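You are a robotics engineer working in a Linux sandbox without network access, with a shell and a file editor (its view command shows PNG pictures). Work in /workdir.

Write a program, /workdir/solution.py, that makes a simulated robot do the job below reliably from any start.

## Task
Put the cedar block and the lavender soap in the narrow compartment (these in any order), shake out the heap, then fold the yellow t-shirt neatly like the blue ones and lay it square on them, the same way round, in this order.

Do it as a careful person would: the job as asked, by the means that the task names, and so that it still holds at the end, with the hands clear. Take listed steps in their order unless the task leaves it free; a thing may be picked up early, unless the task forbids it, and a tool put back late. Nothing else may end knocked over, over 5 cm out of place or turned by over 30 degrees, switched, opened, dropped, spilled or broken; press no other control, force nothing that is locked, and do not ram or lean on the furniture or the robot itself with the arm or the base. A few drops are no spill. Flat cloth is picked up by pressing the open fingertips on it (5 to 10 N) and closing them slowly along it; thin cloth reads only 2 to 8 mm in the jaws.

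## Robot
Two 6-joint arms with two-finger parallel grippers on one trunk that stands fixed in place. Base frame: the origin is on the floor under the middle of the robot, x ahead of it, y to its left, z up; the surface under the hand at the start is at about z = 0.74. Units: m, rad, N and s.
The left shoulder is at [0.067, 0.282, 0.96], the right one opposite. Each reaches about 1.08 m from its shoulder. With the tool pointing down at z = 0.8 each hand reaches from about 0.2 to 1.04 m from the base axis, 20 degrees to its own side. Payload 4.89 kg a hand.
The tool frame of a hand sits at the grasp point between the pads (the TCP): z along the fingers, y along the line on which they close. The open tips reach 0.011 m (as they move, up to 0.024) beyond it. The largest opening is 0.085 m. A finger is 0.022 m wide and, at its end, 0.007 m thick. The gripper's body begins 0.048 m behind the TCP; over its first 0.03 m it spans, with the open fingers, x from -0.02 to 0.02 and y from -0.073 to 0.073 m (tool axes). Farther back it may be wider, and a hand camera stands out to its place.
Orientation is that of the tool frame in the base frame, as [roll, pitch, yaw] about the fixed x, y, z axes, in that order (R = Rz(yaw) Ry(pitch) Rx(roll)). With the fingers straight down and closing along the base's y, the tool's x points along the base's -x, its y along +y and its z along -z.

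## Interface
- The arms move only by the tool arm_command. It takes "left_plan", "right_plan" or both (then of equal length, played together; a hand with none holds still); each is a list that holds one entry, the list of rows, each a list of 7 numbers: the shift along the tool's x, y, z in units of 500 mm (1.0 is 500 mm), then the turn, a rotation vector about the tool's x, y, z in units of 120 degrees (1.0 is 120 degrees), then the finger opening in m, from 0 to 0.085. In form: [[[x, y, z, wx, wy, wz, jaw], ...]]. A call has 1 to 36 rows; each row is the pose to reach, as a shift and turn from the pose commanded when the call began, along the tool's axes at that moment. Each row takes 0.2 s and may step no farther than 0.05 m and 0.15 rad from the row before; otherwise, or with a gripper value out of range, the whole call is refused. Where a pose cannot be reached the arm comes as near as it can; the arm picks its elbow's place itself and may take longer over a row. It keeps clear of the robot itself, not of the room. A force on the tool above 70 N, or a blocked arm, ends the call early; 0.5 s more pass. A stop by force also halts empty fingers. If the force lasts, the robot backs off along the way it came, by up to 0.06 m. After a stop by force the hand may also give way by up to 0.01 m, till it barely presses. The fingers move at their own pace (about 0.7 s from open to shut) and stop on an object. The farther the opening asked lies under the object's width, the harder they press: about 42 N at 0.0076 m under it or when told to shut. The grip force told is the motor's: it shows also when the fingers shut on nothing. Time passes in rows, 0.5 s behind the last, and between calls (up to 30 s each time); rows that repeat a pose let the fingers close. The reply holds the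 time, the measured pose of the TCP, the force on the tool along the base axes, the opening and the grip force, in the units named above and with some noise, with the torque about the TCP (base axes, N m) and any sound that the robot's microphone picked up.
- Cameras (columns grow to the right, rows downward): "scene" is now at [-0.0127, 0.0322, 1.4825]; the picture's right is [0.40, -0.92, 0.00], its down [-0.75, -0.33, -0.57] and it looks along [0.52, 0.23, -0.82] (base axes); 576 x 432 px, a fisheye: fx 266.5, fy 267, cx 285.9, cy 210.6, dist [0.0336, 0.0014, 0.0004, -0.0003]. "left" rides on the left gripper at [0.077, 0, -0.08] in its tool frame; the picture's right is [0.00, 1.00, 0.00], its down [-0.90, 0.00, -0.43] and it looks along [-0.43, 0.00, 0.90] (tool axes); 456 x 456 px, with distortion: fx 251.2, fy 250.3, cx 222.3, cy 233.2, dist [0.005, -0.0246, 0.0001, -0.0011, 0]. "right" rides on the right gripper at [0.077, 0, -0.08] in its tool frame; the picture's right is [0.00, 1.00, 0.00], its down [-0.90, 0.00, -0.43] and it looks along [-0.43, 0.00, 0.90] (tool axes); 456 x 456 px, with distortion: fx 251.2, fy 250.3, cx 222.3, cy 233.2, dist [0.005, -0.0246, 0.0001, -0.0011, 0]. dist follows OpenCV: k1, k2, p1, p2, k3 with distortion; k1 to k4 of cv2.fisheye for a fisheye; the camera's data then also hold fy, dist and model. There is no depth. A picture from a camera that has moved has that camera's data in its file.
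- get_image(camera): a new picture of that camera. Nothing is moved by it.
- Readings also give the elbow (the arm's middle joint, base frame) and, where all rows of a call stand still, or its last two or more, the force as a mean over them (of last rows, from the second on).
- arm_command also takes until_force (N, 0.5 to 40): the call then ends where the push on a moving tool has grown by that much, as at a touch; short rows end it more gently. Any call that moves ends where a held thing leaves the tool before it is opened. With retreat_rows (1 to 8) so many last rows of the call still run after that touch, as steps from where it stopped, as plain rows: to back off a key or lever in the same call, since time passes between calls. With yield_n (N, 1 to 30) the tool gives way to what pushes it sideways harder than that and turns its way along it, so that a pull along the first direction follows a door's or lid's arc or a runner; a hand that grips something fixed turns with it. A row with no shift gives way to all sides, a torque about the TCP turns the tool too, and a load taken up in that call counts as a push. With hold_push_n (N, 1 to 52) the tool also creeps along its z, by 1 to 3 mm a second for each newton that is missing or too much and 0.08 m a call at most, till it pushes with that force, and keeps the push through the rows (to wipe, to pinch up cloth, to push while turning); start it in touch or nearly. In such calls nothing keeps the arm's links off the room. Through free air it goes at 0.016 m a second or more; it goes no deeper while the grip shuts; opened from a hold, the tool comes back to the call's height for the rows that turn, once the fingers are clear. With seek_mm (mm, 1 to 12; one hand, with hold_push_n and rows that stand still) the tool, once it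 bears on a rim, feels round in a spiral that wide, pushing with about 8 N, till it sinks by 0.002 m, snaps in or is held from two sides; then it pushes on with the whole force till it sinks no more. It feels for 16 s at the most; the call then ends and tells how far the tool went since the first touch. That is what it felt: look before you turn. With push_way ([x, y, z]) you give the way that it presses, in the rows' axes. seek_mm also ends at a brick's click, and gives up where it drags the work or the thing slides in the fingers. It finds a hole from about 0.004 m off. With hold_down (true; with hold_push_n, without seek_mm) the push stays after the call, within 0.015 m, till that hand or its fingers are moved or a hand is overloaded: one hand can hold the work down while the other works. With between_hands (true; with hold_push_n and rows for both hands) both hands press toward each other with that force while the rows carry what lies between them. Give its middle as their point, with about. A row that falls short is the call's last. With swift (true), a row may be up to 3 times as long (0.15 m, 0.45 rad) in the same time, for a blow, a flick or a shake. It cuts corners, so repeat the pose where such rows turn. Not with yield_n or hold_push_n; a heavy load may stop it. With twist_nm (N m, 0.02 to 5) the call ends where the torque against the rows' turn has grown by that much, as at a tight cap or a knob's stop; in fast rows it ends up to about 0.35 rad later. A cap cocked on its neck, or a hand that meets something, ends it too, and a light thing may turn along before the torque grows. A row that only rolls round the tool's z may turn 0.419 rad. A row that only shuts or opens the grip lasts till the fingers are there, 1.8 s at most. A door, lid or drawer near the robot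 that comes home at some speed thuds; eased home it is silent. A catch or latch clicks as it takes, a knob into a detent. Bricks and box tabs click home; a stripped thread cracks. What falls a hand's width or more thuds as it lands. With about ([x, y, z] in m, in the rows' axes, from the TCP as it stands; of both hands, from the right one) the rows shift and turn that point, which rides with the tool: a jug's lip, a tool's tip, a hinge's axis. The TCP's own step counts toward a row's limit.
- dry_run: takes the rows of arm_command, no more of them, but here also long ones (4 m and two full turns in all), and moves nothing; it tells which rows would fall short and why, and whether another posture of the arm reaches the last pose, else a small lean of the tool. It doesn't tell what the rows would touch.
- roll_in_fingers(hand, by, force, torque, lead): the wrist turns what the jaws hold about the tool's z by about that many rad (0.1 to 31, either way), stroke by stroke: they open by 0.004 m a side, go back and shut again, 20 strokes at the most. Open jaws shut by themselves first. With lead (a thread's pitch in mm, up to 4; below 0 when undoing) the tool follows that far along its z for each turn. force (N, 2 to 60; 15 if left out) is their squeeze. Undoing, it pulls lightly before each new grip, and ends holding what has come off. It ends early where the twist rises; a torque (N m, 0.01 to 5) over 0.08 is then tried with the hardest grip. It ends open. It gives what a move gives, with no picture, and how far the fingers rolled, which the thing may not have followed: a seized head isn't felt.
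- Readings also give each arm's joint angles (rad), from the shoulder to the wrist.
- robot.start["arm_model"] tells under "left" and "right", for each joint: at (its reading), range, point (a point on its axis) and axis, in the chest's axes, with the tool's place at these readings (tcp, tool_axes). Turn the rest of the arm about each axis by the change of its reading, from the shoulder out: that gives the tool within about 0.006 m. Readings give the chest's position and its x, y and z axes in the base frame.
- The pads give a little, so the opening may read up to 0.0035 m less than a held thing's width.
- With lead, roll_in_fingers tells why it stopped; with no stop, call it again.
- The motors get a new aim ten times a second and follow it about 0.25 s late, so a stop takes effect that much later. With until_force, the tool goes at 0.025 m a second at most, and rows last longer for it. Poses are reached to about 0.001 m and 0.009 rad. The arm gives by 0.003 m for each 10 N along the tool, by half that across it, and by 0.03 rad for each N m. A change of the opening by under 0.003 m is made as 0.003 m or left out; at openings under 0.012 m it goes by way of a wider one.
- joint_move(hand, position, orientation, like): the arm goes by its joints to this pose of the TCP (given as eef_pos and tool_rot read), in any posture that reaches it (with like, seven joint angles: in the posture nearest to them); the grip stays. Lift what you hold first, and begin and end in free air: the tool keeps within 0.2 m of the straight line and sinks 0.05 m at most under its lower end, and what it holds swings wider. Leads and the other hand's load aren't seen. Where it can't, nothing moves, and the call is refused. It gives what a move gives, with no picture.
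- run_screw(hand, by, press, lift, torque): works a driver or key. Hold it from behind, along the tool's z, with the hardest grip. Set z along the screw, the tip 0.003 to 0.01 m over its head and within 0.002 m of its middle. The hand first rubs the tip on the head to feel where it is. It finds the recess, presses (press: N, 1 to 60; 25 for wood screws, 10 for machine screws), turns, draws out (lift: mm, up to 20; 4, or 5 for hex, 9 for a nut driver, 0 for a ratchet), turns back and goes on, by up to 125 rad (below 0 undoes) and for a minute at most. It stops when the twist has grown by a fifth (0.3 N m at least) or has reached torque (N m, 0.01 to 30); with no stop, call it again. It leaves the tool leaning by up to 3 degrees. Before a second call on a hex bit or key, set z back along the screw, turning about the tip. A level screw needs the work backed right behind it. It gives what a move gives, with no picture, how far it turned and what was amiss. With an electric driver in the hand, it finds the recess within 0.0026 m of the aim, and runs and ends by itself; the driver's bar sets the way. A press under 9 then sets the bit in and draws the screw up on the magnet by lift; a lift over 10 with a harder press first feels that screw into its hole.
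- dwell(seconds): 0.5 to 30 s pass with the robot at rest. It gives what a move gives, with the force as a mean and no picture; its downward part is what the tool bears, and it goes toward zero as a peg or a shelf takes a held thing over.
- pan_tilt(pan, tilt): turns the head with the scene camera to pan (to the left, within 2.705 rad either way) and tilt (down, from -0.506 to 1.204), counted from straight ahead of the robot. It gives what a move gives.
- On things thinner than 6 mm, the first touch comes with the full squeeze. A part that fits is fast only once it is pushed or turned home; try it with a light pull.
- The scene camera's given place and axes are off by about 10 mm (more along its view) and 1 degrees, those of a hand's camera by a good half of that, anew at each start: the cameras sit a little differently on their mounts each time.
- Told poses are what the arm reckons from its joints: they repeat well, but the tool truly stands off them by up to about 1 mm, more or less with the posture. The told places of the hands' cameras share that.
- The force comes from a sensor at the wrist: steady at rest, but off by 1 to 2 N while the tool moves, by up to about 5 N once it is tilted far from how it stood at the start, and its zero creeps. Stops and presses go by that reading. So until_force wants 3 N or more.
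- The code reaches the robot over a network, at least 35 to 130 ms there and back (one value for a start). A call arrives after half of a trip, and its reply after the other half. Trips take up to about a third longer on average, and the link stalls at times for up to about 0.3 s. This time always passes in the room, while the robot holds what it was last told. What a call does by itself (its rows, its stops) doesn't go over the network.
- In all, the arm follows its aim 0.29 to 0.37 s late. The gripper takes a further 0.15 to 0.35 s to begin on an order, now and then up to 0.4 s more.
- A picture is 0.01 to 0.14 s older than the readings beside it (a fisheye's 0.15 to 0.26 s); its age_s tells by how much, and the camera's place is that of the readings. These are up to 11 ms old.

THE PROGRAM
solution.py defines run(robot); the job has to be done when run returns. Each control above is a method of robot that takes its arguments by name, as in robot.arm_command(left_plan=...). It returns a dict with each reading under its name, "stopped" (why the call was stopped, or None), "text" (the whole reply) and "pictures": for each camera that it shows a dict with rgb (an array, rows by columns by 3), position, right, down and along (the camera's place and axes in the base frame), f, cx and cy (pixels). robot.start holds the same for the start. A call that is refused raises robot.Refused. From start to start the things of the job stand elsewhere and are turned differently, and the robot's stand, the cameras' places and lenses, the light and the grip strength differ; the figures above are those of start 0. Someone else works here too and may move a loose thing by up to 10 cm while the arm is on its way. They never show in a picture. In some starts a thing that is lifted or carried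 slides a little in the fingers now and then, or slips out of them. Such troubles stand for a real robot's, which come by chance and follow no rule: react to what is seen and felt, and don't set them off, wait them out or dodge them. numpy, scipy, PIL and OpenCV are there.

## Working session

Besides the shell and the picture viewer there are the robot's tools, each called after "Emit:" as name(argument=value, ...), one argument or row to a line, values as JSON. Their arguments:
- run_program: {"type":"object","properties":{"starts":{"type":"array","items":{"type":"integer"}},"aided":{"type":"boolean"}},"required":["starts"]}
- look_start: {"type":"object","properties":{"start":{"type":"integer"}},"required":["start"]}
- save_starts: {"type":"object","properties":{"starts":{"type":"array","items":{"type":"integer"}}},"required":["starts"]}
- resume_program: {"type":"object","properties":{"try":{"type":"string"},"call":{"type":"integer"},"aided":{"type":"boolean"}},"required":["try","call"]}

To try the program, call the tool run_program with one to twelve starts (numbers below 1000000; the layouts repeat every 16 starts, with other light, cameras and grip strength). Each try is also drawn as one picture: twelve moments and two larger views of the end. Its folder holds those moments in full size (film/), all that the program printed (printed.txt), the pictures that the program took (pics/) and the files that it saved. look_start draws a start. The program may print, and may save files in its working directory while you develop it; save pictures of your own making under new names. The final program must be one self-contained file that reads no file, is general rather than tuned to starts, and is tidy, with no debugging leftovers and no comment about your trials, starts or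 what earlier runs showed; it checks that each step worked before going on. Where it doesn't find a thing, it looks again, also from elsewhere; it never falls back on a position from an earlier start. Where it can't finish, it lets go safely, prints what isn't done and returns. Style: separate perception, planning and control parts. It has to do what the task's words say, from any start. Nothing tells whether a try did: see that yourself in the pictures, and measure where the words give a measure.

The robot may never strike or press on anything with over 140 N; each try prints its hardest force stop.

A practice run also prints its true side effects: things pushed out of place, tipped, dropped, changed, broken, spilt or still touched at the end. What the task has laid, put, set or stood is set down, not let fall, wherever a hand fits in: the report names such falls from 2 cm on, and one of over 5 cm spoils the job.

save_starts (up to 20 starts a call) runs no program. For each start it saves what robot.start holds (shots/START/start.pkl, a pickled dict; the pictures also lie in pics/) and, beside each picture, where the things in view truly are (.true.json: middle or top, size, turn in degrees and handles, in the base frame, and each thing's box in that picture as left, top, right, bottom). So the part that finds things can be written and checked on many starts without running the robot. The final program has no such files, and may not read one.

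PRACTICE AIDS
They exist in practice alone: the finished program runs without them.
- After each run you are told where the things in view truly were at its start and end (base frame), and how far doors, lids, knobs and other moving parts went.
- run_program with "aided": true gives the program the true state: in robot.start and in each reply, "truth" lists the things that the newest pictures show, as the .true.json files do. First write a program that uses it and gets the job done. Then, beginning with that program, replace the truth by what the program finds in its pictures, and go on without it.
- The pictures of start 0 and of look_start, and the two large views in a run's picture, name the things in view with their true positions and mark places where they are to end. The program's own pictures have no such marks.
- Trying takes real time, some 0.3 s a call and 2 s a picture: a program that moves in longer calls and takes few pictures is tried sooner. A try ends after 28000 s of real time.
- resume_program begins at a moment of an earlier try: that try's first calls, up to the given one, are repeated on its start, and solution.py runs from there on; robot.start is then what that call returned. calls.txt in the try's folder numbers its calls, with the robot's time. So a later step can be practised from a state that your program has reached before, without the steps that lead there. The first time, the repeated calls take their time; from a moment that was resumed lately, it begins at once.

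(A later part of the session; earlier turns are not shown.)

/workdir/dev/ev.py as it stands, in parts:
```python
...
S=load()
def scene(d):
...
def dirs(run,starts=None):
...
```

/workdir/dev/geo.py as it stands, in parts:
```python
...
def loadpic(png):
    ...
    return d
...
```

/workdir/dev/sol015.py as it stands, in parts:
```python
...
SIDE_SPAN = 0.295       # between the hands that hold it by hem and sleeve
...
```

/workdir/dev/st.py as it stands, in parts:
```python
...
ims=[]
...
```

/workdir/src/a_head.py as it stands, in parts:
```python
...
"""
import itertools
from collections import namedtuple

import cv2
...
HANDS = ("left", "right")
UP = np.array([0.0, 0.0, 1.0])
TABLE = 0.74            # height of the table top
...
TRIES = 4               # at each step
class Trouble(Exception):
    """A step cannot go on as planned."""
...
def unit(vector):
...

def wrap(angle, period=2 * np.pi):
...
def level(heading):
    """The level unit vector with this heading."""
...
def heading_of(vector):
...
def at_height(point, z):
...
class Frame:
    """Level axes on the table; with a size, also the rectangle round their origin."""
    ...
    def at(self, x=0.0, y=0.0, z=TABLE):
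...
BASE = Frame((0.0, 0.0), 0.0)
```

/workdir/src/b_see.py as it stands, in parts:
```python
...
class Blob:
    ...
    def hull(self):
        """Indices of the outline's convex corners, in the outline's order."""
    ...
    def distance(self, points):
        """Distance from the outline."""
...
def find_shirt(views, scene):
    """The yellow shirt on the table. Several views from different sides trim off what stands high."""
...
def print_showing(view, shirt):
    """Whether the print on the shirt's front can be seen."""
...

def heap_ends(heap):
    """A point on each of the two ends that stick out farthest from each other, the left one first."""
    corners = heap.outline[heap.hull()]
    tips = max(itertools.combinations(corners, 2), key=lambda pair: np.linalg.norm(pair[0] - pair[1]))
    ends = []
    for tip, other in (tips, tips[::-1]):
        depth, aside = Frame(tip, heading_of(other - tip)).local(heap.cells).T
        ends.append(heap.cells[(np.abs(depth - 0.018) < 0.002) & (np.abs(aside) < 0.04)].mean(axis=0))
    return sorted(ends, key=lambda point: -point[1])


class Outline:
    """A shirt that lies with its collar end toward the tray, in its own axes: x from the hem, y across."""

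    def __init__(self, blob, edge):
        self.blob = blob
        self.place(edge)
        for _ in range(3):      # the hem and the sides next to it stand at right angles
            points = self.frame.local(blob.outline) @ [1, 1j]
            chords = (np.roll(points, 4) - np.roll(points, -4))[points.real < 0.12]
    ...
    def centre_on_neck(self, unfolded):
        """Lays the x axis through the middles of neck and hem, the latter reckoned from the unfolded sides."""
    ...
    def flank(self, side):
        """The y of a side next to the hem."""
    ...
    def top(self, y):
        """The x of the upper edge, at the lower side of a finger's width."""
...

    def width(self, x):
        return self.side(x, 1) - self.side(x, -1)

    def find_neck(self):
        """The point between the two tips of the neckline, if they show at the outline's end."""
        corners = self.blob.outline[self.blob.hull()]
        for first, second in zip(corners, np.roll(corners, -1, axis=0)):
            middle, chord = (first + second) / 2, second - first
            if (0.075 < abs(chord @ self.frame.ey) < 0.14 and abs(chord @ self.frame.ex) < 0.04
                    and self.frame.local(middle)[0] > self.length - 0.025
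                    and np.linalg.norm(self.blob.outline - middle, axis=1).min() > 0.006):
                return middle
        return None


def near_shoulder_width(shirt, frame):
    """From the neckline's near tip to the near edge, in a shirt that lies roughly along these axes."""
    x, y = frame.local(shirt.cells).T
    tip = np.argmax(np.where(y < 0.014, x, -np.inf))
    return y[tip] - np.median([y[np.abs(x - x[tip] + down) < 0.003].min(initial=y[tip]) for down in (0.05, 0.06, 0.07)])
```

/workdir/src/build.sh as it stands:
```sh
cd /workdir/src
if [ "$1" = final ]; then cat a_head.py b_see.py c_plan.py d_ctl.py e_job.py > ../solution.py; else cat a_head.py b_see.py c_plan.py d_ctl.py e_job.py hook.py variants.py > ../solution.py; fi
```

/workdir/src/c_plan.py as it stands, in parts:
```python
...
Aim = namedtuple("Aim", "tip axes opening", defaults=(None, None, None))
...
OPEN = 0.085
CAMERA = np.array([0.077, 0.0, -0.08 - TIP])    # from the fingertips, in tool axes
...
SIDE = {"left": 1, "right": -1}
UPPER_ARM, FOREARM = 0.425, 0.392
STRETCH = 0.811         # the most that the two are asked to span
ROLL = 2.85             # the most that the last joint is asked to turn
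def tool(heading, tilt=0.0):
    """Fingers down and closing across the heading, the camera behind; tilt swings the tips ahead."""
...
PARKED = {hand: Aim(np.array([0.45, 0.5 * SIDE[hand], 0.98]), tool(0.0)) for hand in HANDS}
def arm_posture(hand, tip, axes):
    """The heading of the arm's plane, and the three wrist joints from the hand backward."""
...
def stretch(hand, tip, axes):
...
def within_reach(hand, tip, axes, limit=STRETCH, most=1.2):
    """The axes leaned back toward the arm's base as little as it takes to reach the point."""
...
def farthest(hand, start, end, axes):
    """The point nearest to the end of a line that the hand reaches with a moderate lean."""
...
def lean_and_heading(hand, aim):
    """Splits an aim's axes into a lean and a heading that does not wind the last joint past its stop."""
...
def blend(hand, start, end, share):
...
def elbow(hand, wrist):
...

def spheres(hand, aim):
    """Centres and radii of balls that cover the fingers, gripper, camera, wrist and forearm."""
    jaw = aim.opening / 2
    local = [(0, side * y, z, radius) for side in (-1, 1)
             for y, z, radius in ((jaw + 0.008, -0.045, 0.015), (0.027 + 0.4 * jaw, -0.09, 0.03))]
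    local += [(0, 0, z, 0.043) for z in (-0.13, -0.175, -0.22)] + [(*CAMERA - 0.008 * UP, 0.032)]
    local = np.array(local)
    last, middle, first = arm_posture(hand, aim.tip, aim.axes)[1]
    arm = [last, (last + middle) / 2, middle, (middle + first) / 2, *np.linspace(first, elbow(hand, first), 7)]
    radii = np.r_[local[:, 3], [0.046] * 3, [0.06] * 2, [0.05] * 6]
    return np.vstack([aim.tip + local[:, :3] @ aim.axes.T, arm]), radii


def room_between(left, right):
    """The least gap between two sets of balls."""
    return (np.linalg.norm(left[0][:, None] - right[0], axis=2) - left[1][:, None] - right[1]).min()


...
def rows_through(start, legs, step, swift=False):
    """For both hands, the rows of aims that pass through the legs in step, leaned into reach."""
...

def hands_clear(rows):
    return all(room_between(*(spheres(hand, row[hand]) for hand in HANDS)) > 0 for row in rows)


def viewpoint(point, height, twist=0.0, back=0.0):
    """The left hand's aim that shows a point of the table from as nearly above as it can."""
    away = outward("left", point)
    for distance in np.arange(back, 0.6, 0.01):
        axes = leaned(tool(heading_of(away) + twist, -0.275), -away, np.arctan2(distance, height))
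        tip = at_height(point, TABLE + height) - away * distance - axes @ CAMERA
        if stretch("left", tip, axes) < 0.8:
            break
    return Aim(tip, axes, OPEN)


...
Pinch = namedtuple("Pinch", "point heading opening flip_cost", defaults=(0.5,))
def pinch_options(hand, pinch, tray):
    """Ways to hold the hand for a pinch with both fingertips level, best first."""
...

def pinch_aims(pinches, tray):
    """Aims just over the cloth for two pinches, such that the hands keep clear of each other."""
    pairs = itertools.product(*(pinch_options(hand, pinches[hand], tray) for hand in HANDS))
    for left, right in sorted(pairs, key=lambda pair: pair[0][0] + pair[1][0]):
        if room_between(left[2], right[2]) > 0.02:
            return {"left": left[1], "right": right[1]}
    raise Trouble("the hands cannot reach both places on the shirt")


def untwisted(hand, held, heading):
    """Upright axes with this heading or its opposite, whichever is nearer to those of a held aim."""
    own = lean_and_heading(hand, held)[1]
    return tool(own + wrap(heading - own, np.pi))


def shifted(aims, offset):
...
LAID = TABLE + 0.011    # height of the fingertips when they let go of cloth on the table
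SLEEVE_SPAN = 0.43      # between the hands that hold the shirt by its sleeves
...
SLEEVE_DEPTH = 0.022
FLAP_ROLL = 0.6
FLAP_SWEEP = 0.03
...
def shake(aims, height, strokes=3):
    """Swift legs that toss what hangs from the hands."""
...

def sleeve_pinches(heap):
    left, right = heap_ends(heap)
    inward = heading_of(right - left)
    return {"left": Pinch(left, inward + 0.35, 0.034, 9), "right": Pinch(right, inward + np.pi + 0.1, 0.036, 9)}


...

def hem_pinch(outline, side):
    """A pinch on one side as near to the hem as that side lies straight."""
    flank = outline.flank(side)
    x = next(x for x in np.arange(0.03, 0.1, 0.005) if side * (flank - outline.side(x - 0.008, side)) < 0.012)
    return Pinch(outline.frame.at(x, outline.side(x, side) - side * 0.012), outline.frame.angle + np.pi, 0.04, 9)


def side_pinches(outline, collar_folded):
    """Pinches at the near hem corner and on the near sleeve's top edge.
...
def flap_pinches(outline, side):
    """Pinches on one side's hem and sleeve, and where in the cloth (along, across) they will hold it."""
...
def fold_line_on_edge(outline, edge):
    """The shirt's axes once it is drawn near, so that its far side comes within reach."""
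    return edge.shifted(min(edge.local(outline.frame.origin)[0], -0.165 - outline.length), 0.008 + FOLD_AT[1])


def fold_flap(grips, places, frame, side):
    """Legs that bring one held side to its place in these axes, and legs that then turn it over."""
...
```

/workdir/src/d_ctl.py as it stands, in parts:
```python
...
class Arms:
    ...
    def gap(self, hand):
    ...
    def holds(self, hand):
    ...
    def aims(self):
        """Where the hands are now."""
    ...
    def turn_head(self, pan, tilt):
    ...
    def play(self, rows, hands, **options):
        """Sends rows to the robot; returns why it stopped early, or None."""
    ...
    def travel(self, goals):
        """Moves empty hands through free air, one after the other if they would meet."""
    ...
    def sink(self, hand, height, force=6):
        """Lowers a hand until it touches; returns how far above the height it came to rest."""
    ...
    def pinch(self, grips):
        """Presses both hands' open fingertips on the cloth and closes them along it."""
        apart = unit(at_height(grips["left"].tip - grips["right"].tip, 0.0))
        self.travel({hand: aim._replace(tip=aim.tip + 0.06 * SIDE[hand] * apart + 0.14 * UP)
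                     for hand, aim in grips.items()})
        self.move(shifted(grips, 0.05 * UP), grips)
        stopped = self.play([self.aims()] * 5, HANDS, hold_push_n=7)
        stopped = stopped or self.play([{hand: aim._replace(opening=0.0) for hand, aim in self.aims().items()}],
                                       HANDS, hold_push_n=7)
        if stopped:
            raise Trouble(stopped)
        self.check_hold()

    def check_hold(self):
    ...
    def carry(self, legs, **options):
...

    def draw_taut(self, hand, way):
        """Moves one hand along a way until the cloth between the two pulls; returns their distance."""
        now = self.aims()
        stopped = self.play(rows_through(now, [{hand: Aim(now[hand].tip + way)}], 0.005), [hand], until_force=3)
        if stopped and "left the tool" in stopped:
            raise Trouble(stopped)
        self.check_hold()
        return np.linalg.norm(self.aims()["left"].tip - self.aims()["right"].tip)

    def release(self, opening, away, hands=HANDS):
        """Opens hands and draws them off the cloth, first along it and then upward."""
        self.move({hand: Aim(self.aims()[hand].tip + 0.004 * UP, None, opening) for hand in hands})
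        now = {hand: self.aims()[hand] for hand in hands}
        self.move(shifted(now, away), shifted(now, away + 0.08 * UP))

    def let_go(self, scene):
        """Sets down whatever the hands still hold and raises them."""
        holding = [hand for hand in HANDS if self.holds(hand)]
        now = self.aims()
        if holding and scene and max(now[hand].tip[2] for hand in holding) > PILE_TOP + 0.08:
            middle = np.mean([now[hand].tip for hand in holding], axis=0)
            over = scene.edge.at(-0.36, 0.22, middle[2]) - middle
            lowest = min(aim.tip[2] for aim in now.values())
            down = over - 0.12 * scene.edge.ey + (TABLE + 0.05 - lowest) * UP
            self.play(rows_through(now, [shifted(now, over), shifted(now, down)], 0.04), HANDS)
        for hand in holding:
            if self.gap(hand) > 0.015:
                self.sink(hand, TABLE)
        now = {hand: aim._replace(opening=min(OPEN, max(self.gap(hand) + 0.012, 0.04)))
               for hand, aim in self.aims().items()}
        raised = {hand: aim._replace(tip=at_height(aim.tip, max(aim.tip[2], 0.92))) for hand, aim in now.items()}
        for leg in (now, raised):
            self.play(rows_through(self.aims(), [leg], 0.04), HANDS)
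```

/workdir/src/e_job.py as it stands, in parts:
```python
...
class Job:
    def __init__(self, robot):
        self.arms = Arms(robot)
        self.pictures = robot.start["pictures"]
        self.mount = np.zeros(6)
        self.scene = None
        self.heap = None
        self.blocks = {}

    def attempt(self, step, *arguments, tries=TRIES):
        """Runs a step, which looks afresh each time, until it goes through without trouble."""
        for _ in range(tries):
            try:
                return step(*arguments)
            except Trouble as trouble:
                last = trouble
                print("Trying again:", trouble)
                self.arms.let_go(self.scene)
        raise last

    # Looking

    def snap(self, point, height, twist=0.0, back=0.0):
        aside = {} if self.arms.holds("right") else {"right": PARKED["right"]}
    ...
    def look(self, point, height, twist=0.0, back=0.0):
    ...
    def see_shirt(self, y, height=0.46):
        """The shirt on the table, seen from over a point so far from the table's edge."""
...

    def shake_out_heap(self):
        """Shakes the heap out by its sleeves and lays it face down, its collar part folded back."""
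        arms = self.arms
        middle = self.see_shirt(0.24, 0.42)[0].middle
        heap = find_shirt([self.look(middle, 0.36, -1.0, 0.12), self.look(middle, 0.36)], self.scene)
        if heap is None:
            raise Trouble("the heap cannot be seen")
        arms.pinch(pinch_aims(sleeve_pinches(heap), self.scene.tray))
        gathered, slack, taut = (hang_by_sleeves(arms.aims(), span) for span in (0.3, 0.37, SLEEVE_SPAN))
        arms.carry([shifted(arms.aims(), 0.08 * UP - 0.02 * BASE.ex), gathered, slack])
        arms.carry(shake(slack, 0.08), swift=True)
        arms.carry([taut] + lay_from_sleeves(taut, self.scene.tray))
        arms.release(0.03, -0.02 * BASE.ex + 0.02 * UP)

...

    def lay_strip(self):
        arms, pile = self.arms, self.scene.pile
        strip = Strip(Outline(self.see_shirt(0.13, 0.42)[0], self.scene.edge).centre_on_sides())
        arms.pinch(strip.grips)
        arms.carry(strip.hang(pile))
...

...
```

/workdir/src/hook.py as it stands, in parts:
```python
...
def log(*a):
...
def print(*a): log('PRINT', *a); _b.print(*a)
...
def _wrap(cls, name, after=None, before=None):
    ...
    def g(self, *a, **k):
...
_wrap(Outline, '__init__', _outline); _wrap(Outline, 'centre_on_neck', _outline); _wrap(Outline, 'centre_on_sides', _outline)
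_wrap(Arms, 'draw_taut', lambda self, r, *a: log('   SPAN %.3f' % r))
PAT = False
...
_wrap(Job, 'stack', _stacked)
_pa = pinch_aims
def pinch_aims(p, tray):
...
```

```bash
cd /workdir/dev; grep -n "^SIDE_\|^UNTWIST\|^SWERVE" sol015.py; sed -n '/^def side_pinches/,/^def fold_at/p' sol015.py; sed -n '/def shake_out_by_side/,/def lies_flat/p' sol015.py; tail -3 ../runs/015_start64/solution.py; grep VARIANT ../runs/015_*/log.txt | cut -c9-; python st.py 015 '[1]' 64 65 66 67 68 69 70 75 77 79
```

```text
743:SIDE_SPAN = 0.295       # between the hands that hold it by hem and sleeve
744:SIDE_DROP = 0.13        # of the sleeve below the hem while it is shaken
745:SIDE_RISE = 0.05
746:SIDE_LEAD = 0.1
747:UNTWIST = True
1390:SIDE_PICS = True
def side_pinches(shirt, edge, collar_folded):
    """Pinches at the near hem corner and on the near sleeve's top edge.

    While the collar part lies folded back over the body, that edge is turned toward the hem.
    """
    corner, armpit = near_side_marks(shirt, level(edge.angle + np.pi / 2 - 0.3 * collar_folded))
    side = Frame(corner, heading_of(armpit - corner))
    upward = -side.ex if collar_folded else side.ex
    sleeve = armpit - 0.035 * side.ey
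    lane = shirt.cells[np.abs((shirt.cells - sleeve) @ side.ey) < 0.004]
    if not len(lane):
        raise Trouble("the near sleeve does not show")
    sleeve = sleeve + upward * (((lane - sleeve) @ upward).max() - 0.013)
    heading = side.angle + np.pi
    return {"left": Pinch(side.at(0.03, 0.011), heading, 0.04, 9), "right": Pinch(sleeve, heading, 0.03, 9)}


def side_axes(edge, collar_folded):
    """The hands' axes while they hold the near side. A sleeve that lay turned over is turned back."""
    return {"left": tool(edge.angle + np.pi - 0.58),
            "right": tool(edge.angle + (0.55 if collar_folded and UNTWIST else np.pi - 0.18))}


def hang_by_side(axes, edge):
    """The leg that holds up the near side, the hem higher so that the collar part falls open."""
    run = np.sqrt(SIDE_SPAN ** 2 - SIDE_DROP ** 2)
    tips = {"left": edge.at(-0.22 - run, 0.02, 1.155 + SIDE_DROP), "right": edge.at(-0.22, 0.02, 1.155)}
    return {hand: Aim(tips[hand], within_reach(hand, tips[hand] + 0.1 * UP, axes[hand], 0.805), 0.0) for hand in HANDS}


def lay_from_side(axes, edge):
    """Legs that carry the shirt out over the table and draw it down flat toward the near edge."""
    x, height = -0.55, TABLE + 0.3
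    out = edge.local(farthest("left", edge.at(x, 0.03, height), edge.at(x, 0.41, height), axes["left"]))[1]
    home = max(0.03, out - 0.33)

    def both(y, z, rise, lead):
        run = np.sqrt(SIDE_SPAN ** 2 - rise ** 2 - lead ** 2)
        return {"left": Aim(edge.at(x, y, z), axes["left"]),
                "right": Aim(edge.at(x + run, y + lead, z + rise), axes["right"])}

    # The far sleeve hangs lowest: it must be on its way toward the edge when it meets the table.
    legs = [both(0.1, height + 0.14, SIDE_RISE, 0)]
    legs += [both(out, height + 0.12 * share, SIDE_RISE, SIDE_LEAD * share) for share in (1, 1, 1, 0.75, 0.5, 0.25)]
    skew = np.clip(0.06 - home, 0, 0.02) - 0.02
    return legs + [both(home + (out - home) * aloft, LAID + (height - LAID) * aloft, SIDE_RISE * aloft, skew * (1 - aloft))
                   for aloft in np.linspace(1, 0, 11)]


def facing(hand, across, roll=0.0):
    """Axes for holding the shoulders: cameras outward, bodies a little apart and rolled toward the back."""
    upright = tool(across + np.pi * (hand == "right"))
    return leaned(leaned(upright, -SIDE[hand] * level(across), 0.1), level(across + np.pi / 2), roll)


def hold_shoulders(middle, across, span, roll=0.0):
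    return {hand: Aim(middle - SIDE[hand] * span / 2 * level(across), facing(hand, across, roll)) for hand in HANDS}


def shoulder_grips(outline, lanes, depth, opening):
    """Aims that catch the outline's top edge in two lanes, and the frame of the line between them."""
    points = [outline.frame.at(outline.top(y) - depth + opening / 2, y) for y in lanes]
    line = Frame(np.mean(points, axis=0), heading_of(points[1] - points[0]), (np.linalg.norm(points[1] - points[0]), 0))
    across = outline.frame.angle + np.pi / 2
    return {hand: over_table(point, facing(hand, across), opening, 0.009) for hand, point in zip(HANDS, points)}, line


def smooth_from_shoulders(outline, line, edge):
    """The leg that lifts the upper half by the shoulders, and legs that draw it down taut again."""
    frame, span = outline.frame, line.size[0] + 0.008
    across = frame.angle + np.pi / 2
    room = -0.185 - edge.local(line.origin)[0]
    goal = frame.local(line.origin)[0] + np.clip(room, 0.015, 0.05)
    legs = [hold_shoulders(frame.at(goal - 0.85 * z, 0, LAID + z), across, span) for z in np.linspace(SMOOTH_LIFT, 0, 8)]
    return legs[0], legs


def fold_at(x):
    def shake_out_by_side(self, collar_folded):
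        """Shakes the shirt by its near side and lays it flat along the table's edge."""
        arms, edge = self.arms, self.scene.edge
        shirt = self.see_shirt(0.2, 0.48)[0]
        if shirt.area < 0.07:
            raise Trouble("the shirt has not come open")
        arms.pinch(pinch_aims(side_pinches(shirt, edge, collar_folded), self.scene.tray))
        axes = side_axes(edge, collar_folded)
        hanging = hang_by_side(axes, edge)
        arms.carry([shifted(arms.aims(), 0.08 * UP), hanging])
        arms.carry(shake(hanging, 0.1), swift=True)
        arms.carry(lay_from_side(axes, edge))
        arms.release(0.045, -0.02 * edge.ey + 0.008 * UP)

    def lies_flat(self):
    _J['job'].arms.picture('scene')
VARIANTS = {0: dict(UNTWIST=False), 1: dict(SMOOTH=False), 2: dict(CORNER_DEPTH=0.034, CORNER_OPENING=0.046), 3: dict(SIDE_RISE=0.0), 5: dict(SIDE_DROP=0.08, CORNER_DEPTH=0.034, CORNER_OPENING=0.046),
 6: dict(SMOOTH_LIFT=0.14, LAY_ROLL=0.9), 7: dict(SMOOTH_AT=0.145, FOLD_AT=(0.075, 0.097)), 8: dict(SIDE_RISE=0.0, SMOOTH_LIFT=0.26), 11: dict(UNTWIST=False, FOLD_AT=(0.075, 0.097)), 15: dict(SMOOTH=False, SIDE_RISE=0.0, LAY_ROLL=0.9)}
015_start64/log.txt:VARIANT {'UNTWIST': False}
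015_start65/log.txt:VARIANT {'SMOOTH': False}
015_start66/log.txt:VARIANT {'CORNER_DEPTH': 0.034, 'CORNER_OPENING': 0.046}
015_start67/log.txt:VARIANT {'SIDE_RISE': 0.0}
015_start68/log.txt:VARIANT {}
015_start69/log.txt:VARIANT {'SIDE_DROP': 0.08, 'CORNER_DEPTH': 0.034, 'CORNER_OPENING': 0.046}
015_start70/log.txt:VARIANT {'SMOOTH_LIFT': 0.14, 'LAY_ROLL': 0.9}
015_start71/log.txt:VARIANT {'SMOOTH_AT': 0.145, 'FOLD_AT': (0.075, 0.097)}
015_start72/log.txt:VARIANT {'SIDE_RISE': 0.0, 'SMOOTH_LIFT': 0.26}
015_start75/log.txt:VARIANT {'UNTWIST': False, 'FOLD_AT': (0.075, 0.097)}
015_start77/log.txt:VARIANT {}
015_start79/log.txt:VARIANT {'SMOOTH': False, 'SIDE_RISE': 0.0, 'LAY_ROLL': 0.9}
```

View /workdir/pics/s.png

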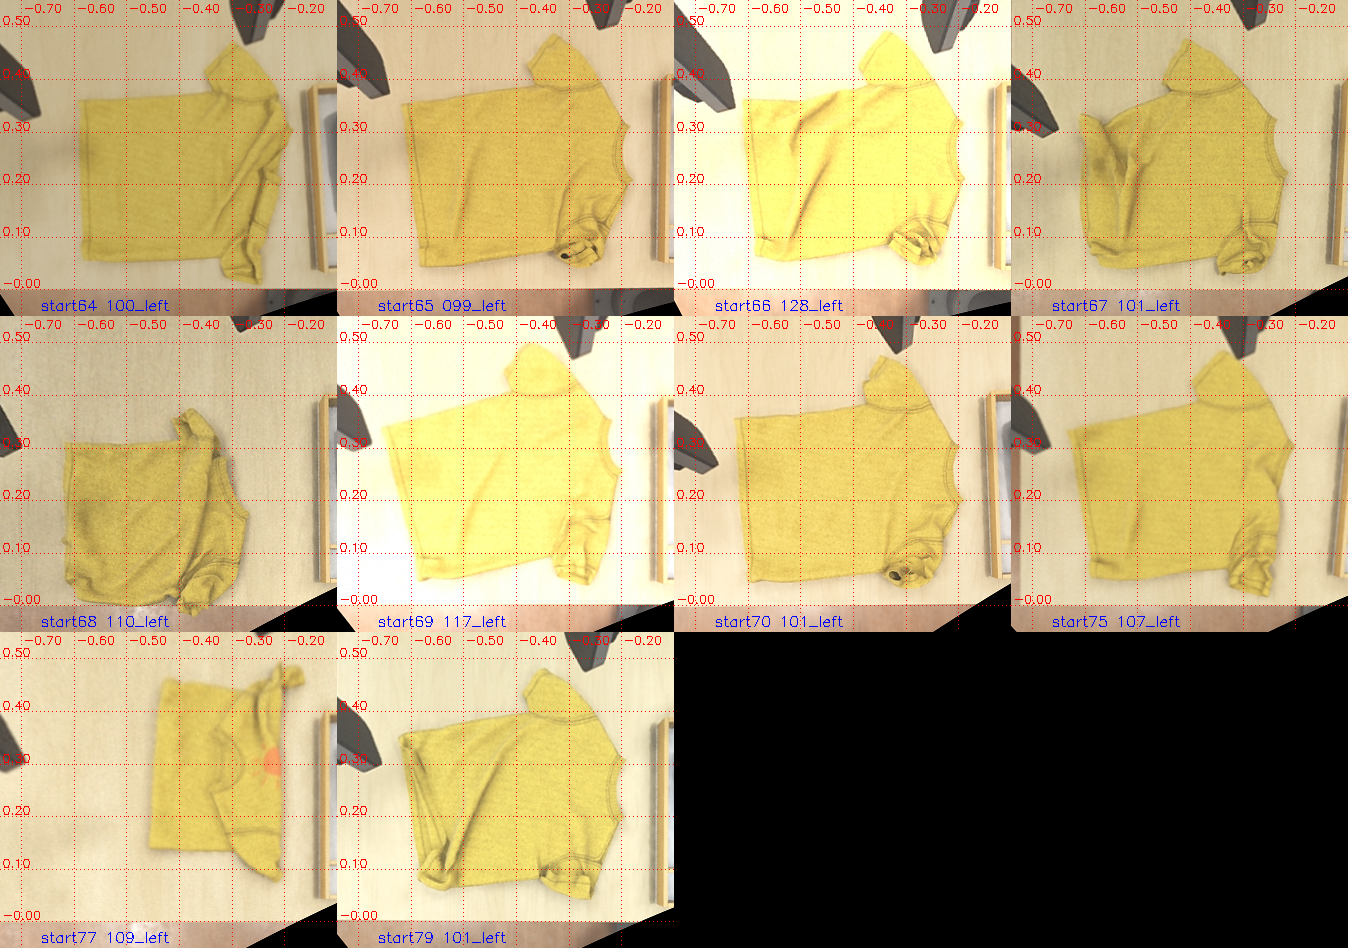

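```bash
cd /workdir/src; cp ../solution.py ../dev/sol016.py; python - <<'E'
import re
def sub(path, old, new):
    s=open(path).read(); assert s.count(old)==1,(path,s.count(old),old[:60]); open(path,'w').write(s.replace(old,new))
def between(path, a, b, new):
    s=open(path).read(); i=s.index(a); j=s.index(b,i); open(path,'w').write(s[:i]+new+s[j:])

# ---- perception
between('b_see.py','def heap_ends(heap):','class Outline:','''def heap_ends(heap, passed_over=0):
    """A point on each of two ends that stick out far from each other, the left one first."""
    pairs = []
    for pair in sorted(itertools.combinations(heap.outline[heap.hull()], 2), key=lambda pair: -math.dist(*pair)):
        if all(max(min(math.dist(tip, end) for end in other) for tip in pair) > 0.08 for other in pairs):
            pairs.append(pair)
    tips = pairs[passed_over % min(len(pairs), 4)]
    ends = []
    for tip, other in (tips, tips[::-1]):
        depth, aside = Frame(tip, heading_of(other - tip)).local(heap.cells).T
        ends.append(heap.cells[(np.abs(depth - 0.018) < 0.002) & (np.abs(aside) < 0.04)].mean(axis=0))
    return sorted(ends, key=lambda point: -point[1])


''')
sub('a_head.py','import itertools\n','import itertools\nimport math\n')
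sub('b_see.py','''    def width(self, x):
        return self.side(x, 1) - self.side(x, -1)
''','''    def width(self, x):
        return self.side(x, 1) - self.side(x, -1)

    def axis(self):
        return (self.flank(-1) + self.flank(1)) / 2

    def shoulder(self, side):
        """How far up a shoulder reaches."""
        return self.top(self.axis() + side * 0.11)

    def shows_hem(self):
        """Whether the end away from the tray is straight, square to the sides and as wide as the hem."""
        if self.length < 0.18 or not 0.26 < self.flank(1) - self.flank(-1) < 0.34:
            return False
        hem = [self.lane(self.axis() + y, -1.0).min() for y in np.linspace(-0.11, 0.11, 9)]
        sides = [self.side(x, side) - self.flank(side) for x in (0.05, 0.07, 0.09) for side in (-1, 1)]
        return np.abs(hem).max() < 0.025 and np.abs(sides).max() < 0.015
''')
between('b_see.py','def near_shoulder_width','\n\n\n' if False else '    return y[tip]','''def shoulder_width(shirt, frame, side):
    """From the neckline's tip to the fold beside it, in a shirt that lies roughly along these axes."""
    x, y = (frame.local(shirt.cells) * [1, side]).T
    tip = np.argmax(np.where((y > -0.014) & (y < 0.085), x, -np.inf))
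''')
between('b_see.py','    return y[tip]','\n\n\n','''    edge = [y[np.abs(x - x[tip] + down) < 0.003].max(initial=y[tip]) for down in (0.05, 0.06, 0.07)]
    return np.median(edge) - y[tip]''')

# ---- planning
between('c_plan.py','def spheres(hand, aim):','def room_between','''def spheres(hand, aim):
    """Centres and radii of balls that cover the fingers, gripper, camera, wrist, forearm and elbow."""
    jaw = aim.opening / 2
    local = [(0, side * y, z, radius) for side in (-1, 1)
             for y, z, radius in ((jaw + 0.008, -0.045, 0.015), (0.027 + 0.4 * jaw, -0.09, 0.03))]
    local += [(0, 0, z, 0.043) for z in (-0.13, -0.175, -0.22)] + [(*CAMERA - 0.008 * UP, 0.032)]
    local = np.array(local)
    last, middle, first = arm_posture(hand, aim.tip, aim.axes)[1]
    bend = elbow(hand, first)
    arm = [last, (last + middle) / 2, middle, (middle + first) / 2, *np.linspace(first, bend, 7),
           bend + (middle - first) / 2, bend + middle - first]
    radii = np.r_[local[:, 3], [0.046] * 3, [0.06] * 2, [0.05] * 6, [ELBOW] * 2]
    return np.vstack([aim.tip + local[:, :3] @ aim.axes.T, arm]), radii


''')
sub('c_plan.py','STRETCH = 0.811 ','ELBOW = 0.08            # radius, with a margin\nSTRETCH = 0.811 ')
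between('c_plan.py','def pinch_aims(','def untwisted','''def hovering(grips):
    """Aims above two grips, a little farther apart."""
    apart = unit(at_height(grips["left"].tip - grips["right"].tip, 0.0))
    return {hand: aim._replace(tip=aim.tip + 0.03 * SIDE[hand] * apart + 0.11 * UP) for hand, aim in grips.items()}


def pinch_aims(pinches, tray):
    """Aims just over the cloth for two pinches, such that the hands keep clear of each other."""
    pairs = itertools.product(*(pinch_options(hand, pinches[hand], tray) for hand in HANDS))
    for left, right in sorted(pairs, key=lambda pair: pair[0][0] + pair[1][0]):
        grips = {"left": left[1], "right": right[1]}
        if room_between(left[2], right[2]) > 0.02 and hands_clear([hovering(grips)], 0.01):
            return grips
    raise Trouble("the hands cannot reach both places on the shirt")


''')
between('c_plan.py','def hands_clear(rows):','def viewpoint','''def hands_clear(rows, margin=0.0):
    return all(room_between(*(spheres(hand, row[hand]) for hand in HANDS)) > margin for row in rows)


''')
between('c_plan.py','SIDE_DROP = 0.13','FLAP_ROLL','''SIDE_SPAN = 0.3         # between the hands that hold it by hem and sleeve: a little slack
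SIDE_END = 0.328
SIDE_DROP = 0.13        # of the sleeve below the hem while the shirt is shaken by its side
SIDE_RISE = 0.055       # of the sleeve above the hem while it is laid down
SIDE_LEAD = 0.1
UNTWIST = 2.4
SWERVE = 0.03
FLAT = 0.405
FOLD_AT = (0.078, 0.104)    # where the sides are turned, from the axis: at the hem and at the shoulders
SHOULDER = 0.038        # from the neckline's tip to the fold beside it
SLEEVE_OPENING = 0.04
SLEEVE_DEPTH = 0.018
''')
between('c_plan.py','def sleeve_pinches(heap):','def hem_pinch','''def next_move(outline, front_showing, done):
    """What brings the shirt nearer to lying open, smooth and face down, after these moves; None once it does."""
    last = done[-1] if done else "failed"
    if outline.blob.area < 0.07 or (last in ("ends", "failed") and not outline.shows_hem()):
        return "ends"
    if last in ("ends", "failed", "turn"):
        return "side"
    if front_showing:
        return "turn"
    pulls = len(list(itertools.takewhile(lambda move: move == "pull", done[::-1])))
    reach = min(outline.length, outline.shoulder(-1) + 0.04, outline.shoulder(1) + 0.04)
    if outline.neck is not None and outline.width(0.12) > 0.27 and reach > FLAT - 0.008 * pulls - 0.001 * len(done):
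        return None
    return "pull" if outline.length > 0.33 and pulls < 2 else "side"


def end_pinches(heap, passed_over):
    left, right = heap_ends(heap, passed_over)
    inward = heading_of(right - left)
    return {"left": Pinch(left, inward + 0.35, 0.034, 9), "right": Pinch(right, inward + np.pi + 0.1, 0.036, 9)}


def hang_by_ends(held):
    """The leg that holds up two ends of the heap in front of the robot."""
    apart = min(math.dist(held["left"].tip, held["right"].tip) + 0.04, 0.3)
    return {hand: Aim(np.array([0.72, y, 1.1]), untwisted(hand, held[hand], -SIDE[hand]), 0.0)
            for hand, y in zip(HANDS, (0.29, 0.29 - apart))}


def lay_from_ends(hanging, span, tray):
    """Legs that carry the hanging shirt out over the table and draw it down flat toward the tray."""
    height, axes = TABLE + 0.3, {hand: hanging[hand].axes for hand in HANDS}
    left = farthest("left", tray.at(-0.28, -0.19, height), tray.at(-0.61, -0.05, height), axes["left"])
    for angle in np.arange(0.0, 1.3, 0.02):
        right = left + span * level(tray.angle + np.pi / 2 - angle)
        if stretch("right", right, within_reach("right", right, axes["right"], 0.805, 0.95)) <= 0.805:
            break
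    out = {hand: Aim(tip, within_reach(hand, tip, axes[hand], 0.805, 0.95), 0.0)
           for hand, tip in zip(HANDS, (left, right))}
    home = {hand: Aim(tray.at(-0.28, -0.18, LAID) + along * level(tray.angle + 1.336), axes[hand], 0.0)
            for hand, along in zip(HANDS, (0, span))}
    legs = [shifted(out, 0.04 * UP), shifted(out, 0.02 * UP), out, out]
    for share in np.linspace(0, 1, 13)[1:]:
        z = LAID + (height - LAID) * (1 - share) ** 1.3
        swerve = SWERVE * np.sin(np.pi * share ** 2.5) * tray.ey     # ends by drawing the near sleeve clear of the body
        legs.append({hand: Aim(at_height(blend(hand, out[hand], home[hand], share ** 1.3).tip + swerve, z),
                               blend(hand, out[hand], home[hand], share).axes) for hand in HANDS})
    return legs


''')
between('c_plan.py','def side_pinches(','def fold_at(','''class SideHold:
    """The shirt held up by its near side, the left hand at the hem and the right one on the sleeve's top edge.

    While the collar part lies folded back over the body, that edge is turned toward the hem,
    and the right hand turns it back.
    """

    X = -0.555                  # of the left hand, along the table's edge
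    HEIGHT = TABLE + 0.3        # at which the far side touches the table

    def __init__(self, outline, edge):
        self.edge = edge
        folded = outline.top(outline.flank(-1) + 0.12) < 0.315
        y = max(outline.flank(-1) - 0.035, outline.y[outline.x > 0.12].min() + 0.012)
        lane = outline.lane(y, 0.12)
        x = min(lane.min() + 0.013, lane.mean()) if folded else max(lane.max() - 0.013, lane.mean())
        self.pinches = {"left": hem_pinch(outline, -1),
                        "right": Pinch(outline.frame.at(x, y), outline.frame.angle + np.pi, 0.032, 9)}
        self.axes = {"left": tool(edge.angle + np.pi - 0.58), "right": tool(edge.angle + np.pi - 0.18 - UNTWIST * folded)}
        line = (edge.at(self.X, y, self.HEIGHT) for y in (0.03, 0.41))
        self.out = edge.local(farthest("left", *line, self.axes["left"]))[1]

    def hang(self):
        """The leg that holds the side up slack, the hem higher so that the collar part falls open."""
        tips = {"left": self.edge.at(-0.48, 0.02, 1.16 + SIDE_DROP * 0.85), "right": self.edge.at(-0.26, 0.02, 1.16)}
        return {hand: Aim(tips[hand], within_reach(hand, tips[hand] + 0.1 * UP, self.axes[hand], 0.805), 0.0)
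                for hand in HANDS}

    def leg(self, span, y, z, rise=0.0, lead=0.0):
        run = np.sqrt(span ** 2 - rise ** 2 - lead ** 2)
        return {"left": Aim(self.edge.at(self.X, y, z), self.axes["left"]),
                "right": Aim(self.edge.at(self.X + run, y + lead, z + rise), self.axes["right"])}

    def lay(self, span):
        """Legs that carry the shirt out over the table and draw it down flat toward the near edge."""
        home = max(0.04, self.out - 0.33)
        # The far sleeve hangs lowest: it must be on its way toward the edge when it meets the table.
        legs = [self.leg(span, 0.1, self.HEIGHT + 0.14, SIDE_RISE)]
        legs += [self.leg(span, self.out, self.HEIGHT + 0.12 * share, SIDE_RISE, SIDE_LEAD * share)
                 for share in (1, 1, 1, 0.75, 0.5, 0.25)]
        return legs + [self.leg(span, home + (self.out - home) * aloft, LAID + (self.HEIGHT - LAID) * aloft,
                                SIDE_RISE * aloft, (0.04 - home) * (1 - aloft)) for aloft in np.linspace(1, 0, 11)]

    def lay_turned(self, span):
        """Legs that draw the shirt down away from the near edge, which brings its other face on top."""
        path = [(0.04, 0.44)] * 4 + [(0.09, 0.35), (0.16, 0.27), (self.out - 0.03, 0.1), (self.out, 0.03)]
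        return [self.leg(span, y, TABLE + height, SIDE_RISE * height / 0.44) for y, height in path]


def pull_pinches(outline):
    """Pinches on the hem and on the shoulder that lags behind, and the way to pull that shoulder."""
    frame, axis = outline.frame, outline.axis()
    side = 1 if outline.shoulder(1) < outline.shoulder(-1) + 0.01 else -1
    out = side * (outline.y - axis)
    y = outline.y[np.argmax(np.where(out < 0.115, outline.x + 0.6 * out, 0))] - side * 0.004
    hem = axis + side * 0.06
    pinches = {"left": Pinch(frame.at(outline.lane(hem, -1.0).min() + 0.014, hem), frame.angle + np.pi, 0.034),
               "right": Pinch(frame.at(outline.lane(y).max() - 0.018, y), frame.angle + np.pi, 0.034, 9)}
    return pinches, level(frame.angle - 0.25 * side)


''')
sub('c_plan.py','return edge.shifted(min(edge.local(outline.frame.origin)[0], -0.165 - outline.length), 0.008 + FOLD_AT[1])',
 'x = min(np.clip(-0.595, *(edge.local(outline.frame.origin)[0] + np.array([0, 0.04]))), -0.165 - outline.length)\n    return edge.shifted(x, 0.008 + FOLD_AT[1])')

# ---- control
between('d_ctl.py','        apart = unit(at_height(grips','        self.move(shifted(grips, 0.05','        self.travel(hovering(grips))\n')
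between('d_ctl.py','    def draw_taut(','    def release(','''    def draw(self, hand, way):
        """Moves one hand along a way, but no farther than the cloth gives; returns whether it pulled."""
        now = self.aims()
        stopped = self.play(rows_through(now, [{hand: Aim(now[hand].tip + way)}], 0.005), [hand], until_force=3)
        if stopped and "left the tool" in stopped:
            raise Trouble(stopped)
        self.check_hold()
        return bool(stopped)

    def spread(self, span):
        """Moves the right hand so far from the left, or until the cloth is nearly taut; returns their distance."""
        def between():
            return self.aims()["right"].tip - self.aims()["left"].tip
        if self.draw("right", span * unit(between()) - between()):
            self.move({"right": Aim(self.aims()["right"].tip - 0.025 * unit(between()))})
        return np.linalg.norm(between())

''')
between('d_ctl.py','        holding = [hand for hand in HANDS if self.holds(hand)]','        now = {hand: aim._replace(opening=min(OPEN','''        holding = [hand for hand in HANDS if self.holds(hand)]
        cloth = [hand for hand in holding if self.gap(hand) < 0.015]
        if cloth:
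            self.play(rows_through(self.aims(), set_cloth_down(self.aims(), cloth, scene), 0.04), HANDS)
        for hand in set(holding) - set(cloth):
            self.sink(hand, TABLE)
''')
sub('c_plan.py','def fold_at(x):','''def set_cloth_down(aims, holding, scene):
    """Legs that lower cloth to the table. What hangs high is drawn out toward the side of the hand that has it."""
    held = np.mean([aims[hand].tip for hand in holding], axis=0)
    down = (TABLE + 0.025 - min(aim.tip[2] for aim in aims.values())) * UP
    if held[2] < TABLE + 0.2 and scene.tray.distance(held) > 0.05:
        return [shifted(aims, down)]
    toward = sum(SIDE[hand] for hand in holding) * 0.14 * level(scene.edge.angle - 2.0)
    over = scene.edge.at(-0.32, 0.24, held[2]) - held
    return [shifted(aims, over - toward), shifted(aims, over + toward + down)]


def fold_at(x):''')

# ---- job
between('e_job.py','    def shake_out_heap(self):','    def lay_strip(self):','''    def shake_by_ends(self, shirt):
        """Shakes the heap out by two ends. Held by its sleeves it comes to lie with the collar part folded back."""
        arms = self.arms
        heap = find_shirt([self.look(shirt.middle, 0.36, -1.0, 0.12), self.look(shirt.middle, 0.36)], self.scene)
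        if heap is None:
            raise Trouble("the heap cannot be seen")
        self.wrong_ends += heap.area > 0.07
        arms.pinch(pinch_aims(end_pinches(heap, self.wrong_ends), self.scene.tray))
        arms.carry([shifted(arms.aims(), 0.08 * UP - 0.02 * BASE.ex), hang_by_ends(arms.aims())])
        arms.spread(SLEEVE_SPAN - 0.06)
        arms.carry(shake(arms.aims(), 0.08), swift=True)
        span = arms.spread(SLEEVE_SPAN)
        arms.carry(lay_from_ends(arms.aims(), span, self.scene.tray))
        arms.release(0.03, -0.02 * BASE.ex + 0.02 * UP)

    def shake_by_side(self, outline, turn_over):
        """Shakes the shirt by its near side and lays it along the table's edge."""
        arms, edge = self.arms, self.scene.edge
        hold = SideHold(outline, edge)
        arms.pinch(pinch_aims(hold.pinches, self.scene.tray))
        arms.carry([shifted(arms.aims(), 0.08 * UP), hold.hang()])
        span = arms.spread(SIDE_SPAN)
        arms.carry(shake(arms.aims(), 0.1), swift=True)
        if turn_over:
            arms.carry(hold.lay_turned(span))
            arms.release(0.04, 0.02 * UP)
        else:
            arms.carry(hold.lay(span))
            if SIDE_END:
                arms.draw("right", (SIDE_END - SIDE_SPAN) * edge.ex)
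            arms.release(0.045, -0.02 * edge.ey + 0.008 * UP)

    def pull_smooth(self, outline):
        """Pulls a pleat out from between the hem and a shoulder."""
        arms, edge = self.arms, self.scene.edge
        pinches, way = pull_pinches(outline)
        arms.pinch(pinch_aims(pinches, self.scene.tray))
        arms.carry([shifted(arms.aims(), 0.012 * UP)])
        room = np.clip(-0.195 - edge.local(arms.aims()["right"].tip)[0], 0.005, 0.1)
        if not arms.draw("right", room * way):
            arms.draw("left", -0.06 * edge.ex)
        arms.release(0.04, 0.008 * UP)

    def shake_out(self):
        """Works on the shirt until it lies open, smooth and face down along the table's edge."""
        done = []
        for _ in range(4 * TRIES):
            try:
                shirt, view = self.see_shirt(0.21, 0.47)
                outline = Outline(shirt, self.scene.edge)
                move = next_move(outline, print_showing(view, shirt), done)
                if move is None:
                    return
                if move == "ends":
                    self.shake_by_ends(shirt)
                elif move == "pull":
                    self.pull_smooth(outline)
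                else:
                    self.shake_by_side(outline, move == "turn")
                done.append(move)
            except Trouble as trouble:
                self.recover(trouble)
                done.append("failed")
        raise Trouble("the shirt does not lie flat")

    def fold_side(self, side):
        """Turns the near (-1) or the far (1) side, with its sleeve, onto the back, and trims that fold.

        The near side is first drawn to the table's edge, which brings the far side within reach.
        """
        arms, edge = self.arms, self.scene.edge
        outline = Outline(self.see_shirt(0.175 - 0.025 * side, 0.44)[0], edge).centre_on_neck({side, 1})
        frame = outline.frame if side > 0 else fold_line_on_edge(outline, edge)
        pinches, places = flap_pinches(outline, side)
        grips = pinch_aims(pinches, self.scene.tray)
        draw, over = fold_flap(grips, places, frame, side)
        arms.pinch(grips)
        arms.carry([shifted(arms.aims(), 0.015 * UP)] + draw, step=0.025)
        arms.carry(over)
        inward = -side * frame.ey
        arms.release(0.04, FLAP_SWEEP * inward + 0.008 * UP, ["left"])
        shirt = find_shirt([self.look(frame.at(0.3, side * 0.12), 0.36)], self.scene)
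        excess = shoulder_width(shirt, frame, side) - SHOULDER if shirt else 0
        print("excess", round(excess, 3))
        if excess > 0.002:
            sleeve = arms.aims()["right"].tip
            pulled = sleeve + min(2 * excess, 0.07) * inward
            arms.move({"right": Aim((sleeve + pulled) / 2 + 0.012 * UP)}, {"right": Aim(pulled)}, step=0.015)
        arms.release(0.04, FLAP_SWEEP * inward + 0.008 * UP, ["right"])

    def fold_sides(self):
        for side in (-1, 1):
            self.attempt(self.fold_side, side)

''')
sub('e_job.py','''                last = trouble
                print("Trying again:", trouble)
                self.arms.let_go(self.scene)
        raise last
''','''                last = trouble
                self.recover(trouble)
        raise last

    def recover(self, trouble):
        print("Trying again:", trouble)
        self.arms.let_go(self.scene)
''')
sub('e_job.py','        self.blocks = {}\n','        self.blocks = {}\n        self.wrong_ends = 0\n')

# ---- hook
between('hook.py',"_wrap(Arms, 'draw_taut'",'_pa = pinch_aims','''_wrap(Arms, 'spread', lambda self, r, *a: log('   SPAN %.3f' % r))
def _stacked(self, r):
    p, arms = self.scene.pile, self.arms
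    for x in (-0.07, 0.07): self.look(p.at(x, 0), 0.3)
    self.look(p.origin, 0.4)
    arms.travel(PARKED)
_wrap(Job, 'stack', _stacked)
_nm = next_move
def next_move(o, front, done):
    r = _nm(o, front, done)
    try: log('   MOVE', r, 'area %.3f len %.3f shoulders %.3f %.3f hem %s front %s neck %s' % (o.blob.area, o.length, o.shoulder(-1), o.shoulder(1), o.shows_hem(), front, o.neck is not None))
    except Trouble: log('   MOVE', r)
    if FLIP and done == ['ends', 'side']: r = 'turn'
    if r is None: _b.print('moves', *done)
    return r
FLIP = False
_wrap(Job, 'shake_out', None, lambda self: self.arms.turn_head(0.05, 0.7))
''')
E
bash build.sh; cd ../dev; python - <<'E'
from ev import *
# the stop in start 88
m,sc=scene('/workdir/runs/016_start88'); v=view('/workdir/runs/016_start88/pics/082_left.png',m)
o=S.Outline(S.find_shirt([v],sc),sc.edge); a=o.frame.angle+np.pi
L=S.Aim(np.array([0.933,0.327,0.903]),S.within_reach('left',np.array([0.933,0.327,0.903]),S.tool(a)),0.04); R=S.Aim(np.array([0.593,0.247,0.897]),S.tool(a,0.2),0.033)
for t in (0.2,-0.2):
    R=R._replace(axes=S.tool(a,t)); print(t,S.room_between(S.spheres('left',L),S.spheres('right',R)))
import time
for run in ('015','016'):
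  for s,d in dirs(run):
    m,sc=scene(d); fs=sorted(glob.glob(d+'/pics/*_left.png')); first=sorted(glob.glob(d+'/pics/*_scene.png'))[1]
    f=[f for f in fs if f[-12:-9]>first[-13:-10] and loadpic(f)['position'][2]>1.15][0]
    o=S.Outline(S.find_shirt([view(f,m)],sc),sc.edge); t=time.time()
    try:
        h=S.SideHold(o,sc.edge); g=S.pinch_aims(h.pinches,sc.tray)
        print(s,o.shows_hem(),'out %.3f'%h.out,*['%s twist %.2f tilt %.2f'%(k,S.wrap(S.lean_and_heading(k,g[k])[1]-h.pinches[k].heading),np.linalg.norm(S.lean_and_heading(k,g[k])[0])) for k in S.HANDS],'%.1fs'%(time.time()-t))
    except S.Trouble as e: print(s,o.shows_hem(),e)
E
```

```text
0.2 0.0015366904900462053
-0.2 0.037463583070025924
64 True out 0.410 left twist -0.00 tilt 0.00 right twist 0.00 tilt 0.00 1.0s
65 True out 0.410 left twist 0.00 tilt 0.00 right twist -0.00 tilt 0.00 1.0s
66 True out 0.410 left twist 0.00 tilt 0.00 right twist 0.00 tilt 0.00 0.9s
67 True out 0.402 left twist 0.00 tilt 0.00 right twist 0.00 tilt 0.00 0.8s
68 True out 0.326 left twist 0.00 tilt 0.10 right twist -0.00 tilt 0.05 0.9s
69 True out 0.410 left twist 0.00 tilt 0.00 right twist 0.00 tilt 0.00 0.9s
70 True out 0.410 left twist 0.00 tilt 0.05 right twist 0.00 tilt 0.05 0.8s
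71 True out 0.387 left twist -0.00 tilt 0.00 right twist -0.00 tilt 0.00 0.9sTraceback (most recent call last):
  File "<stdin>", line 12, in <module>
IndexError: list index out of range
```

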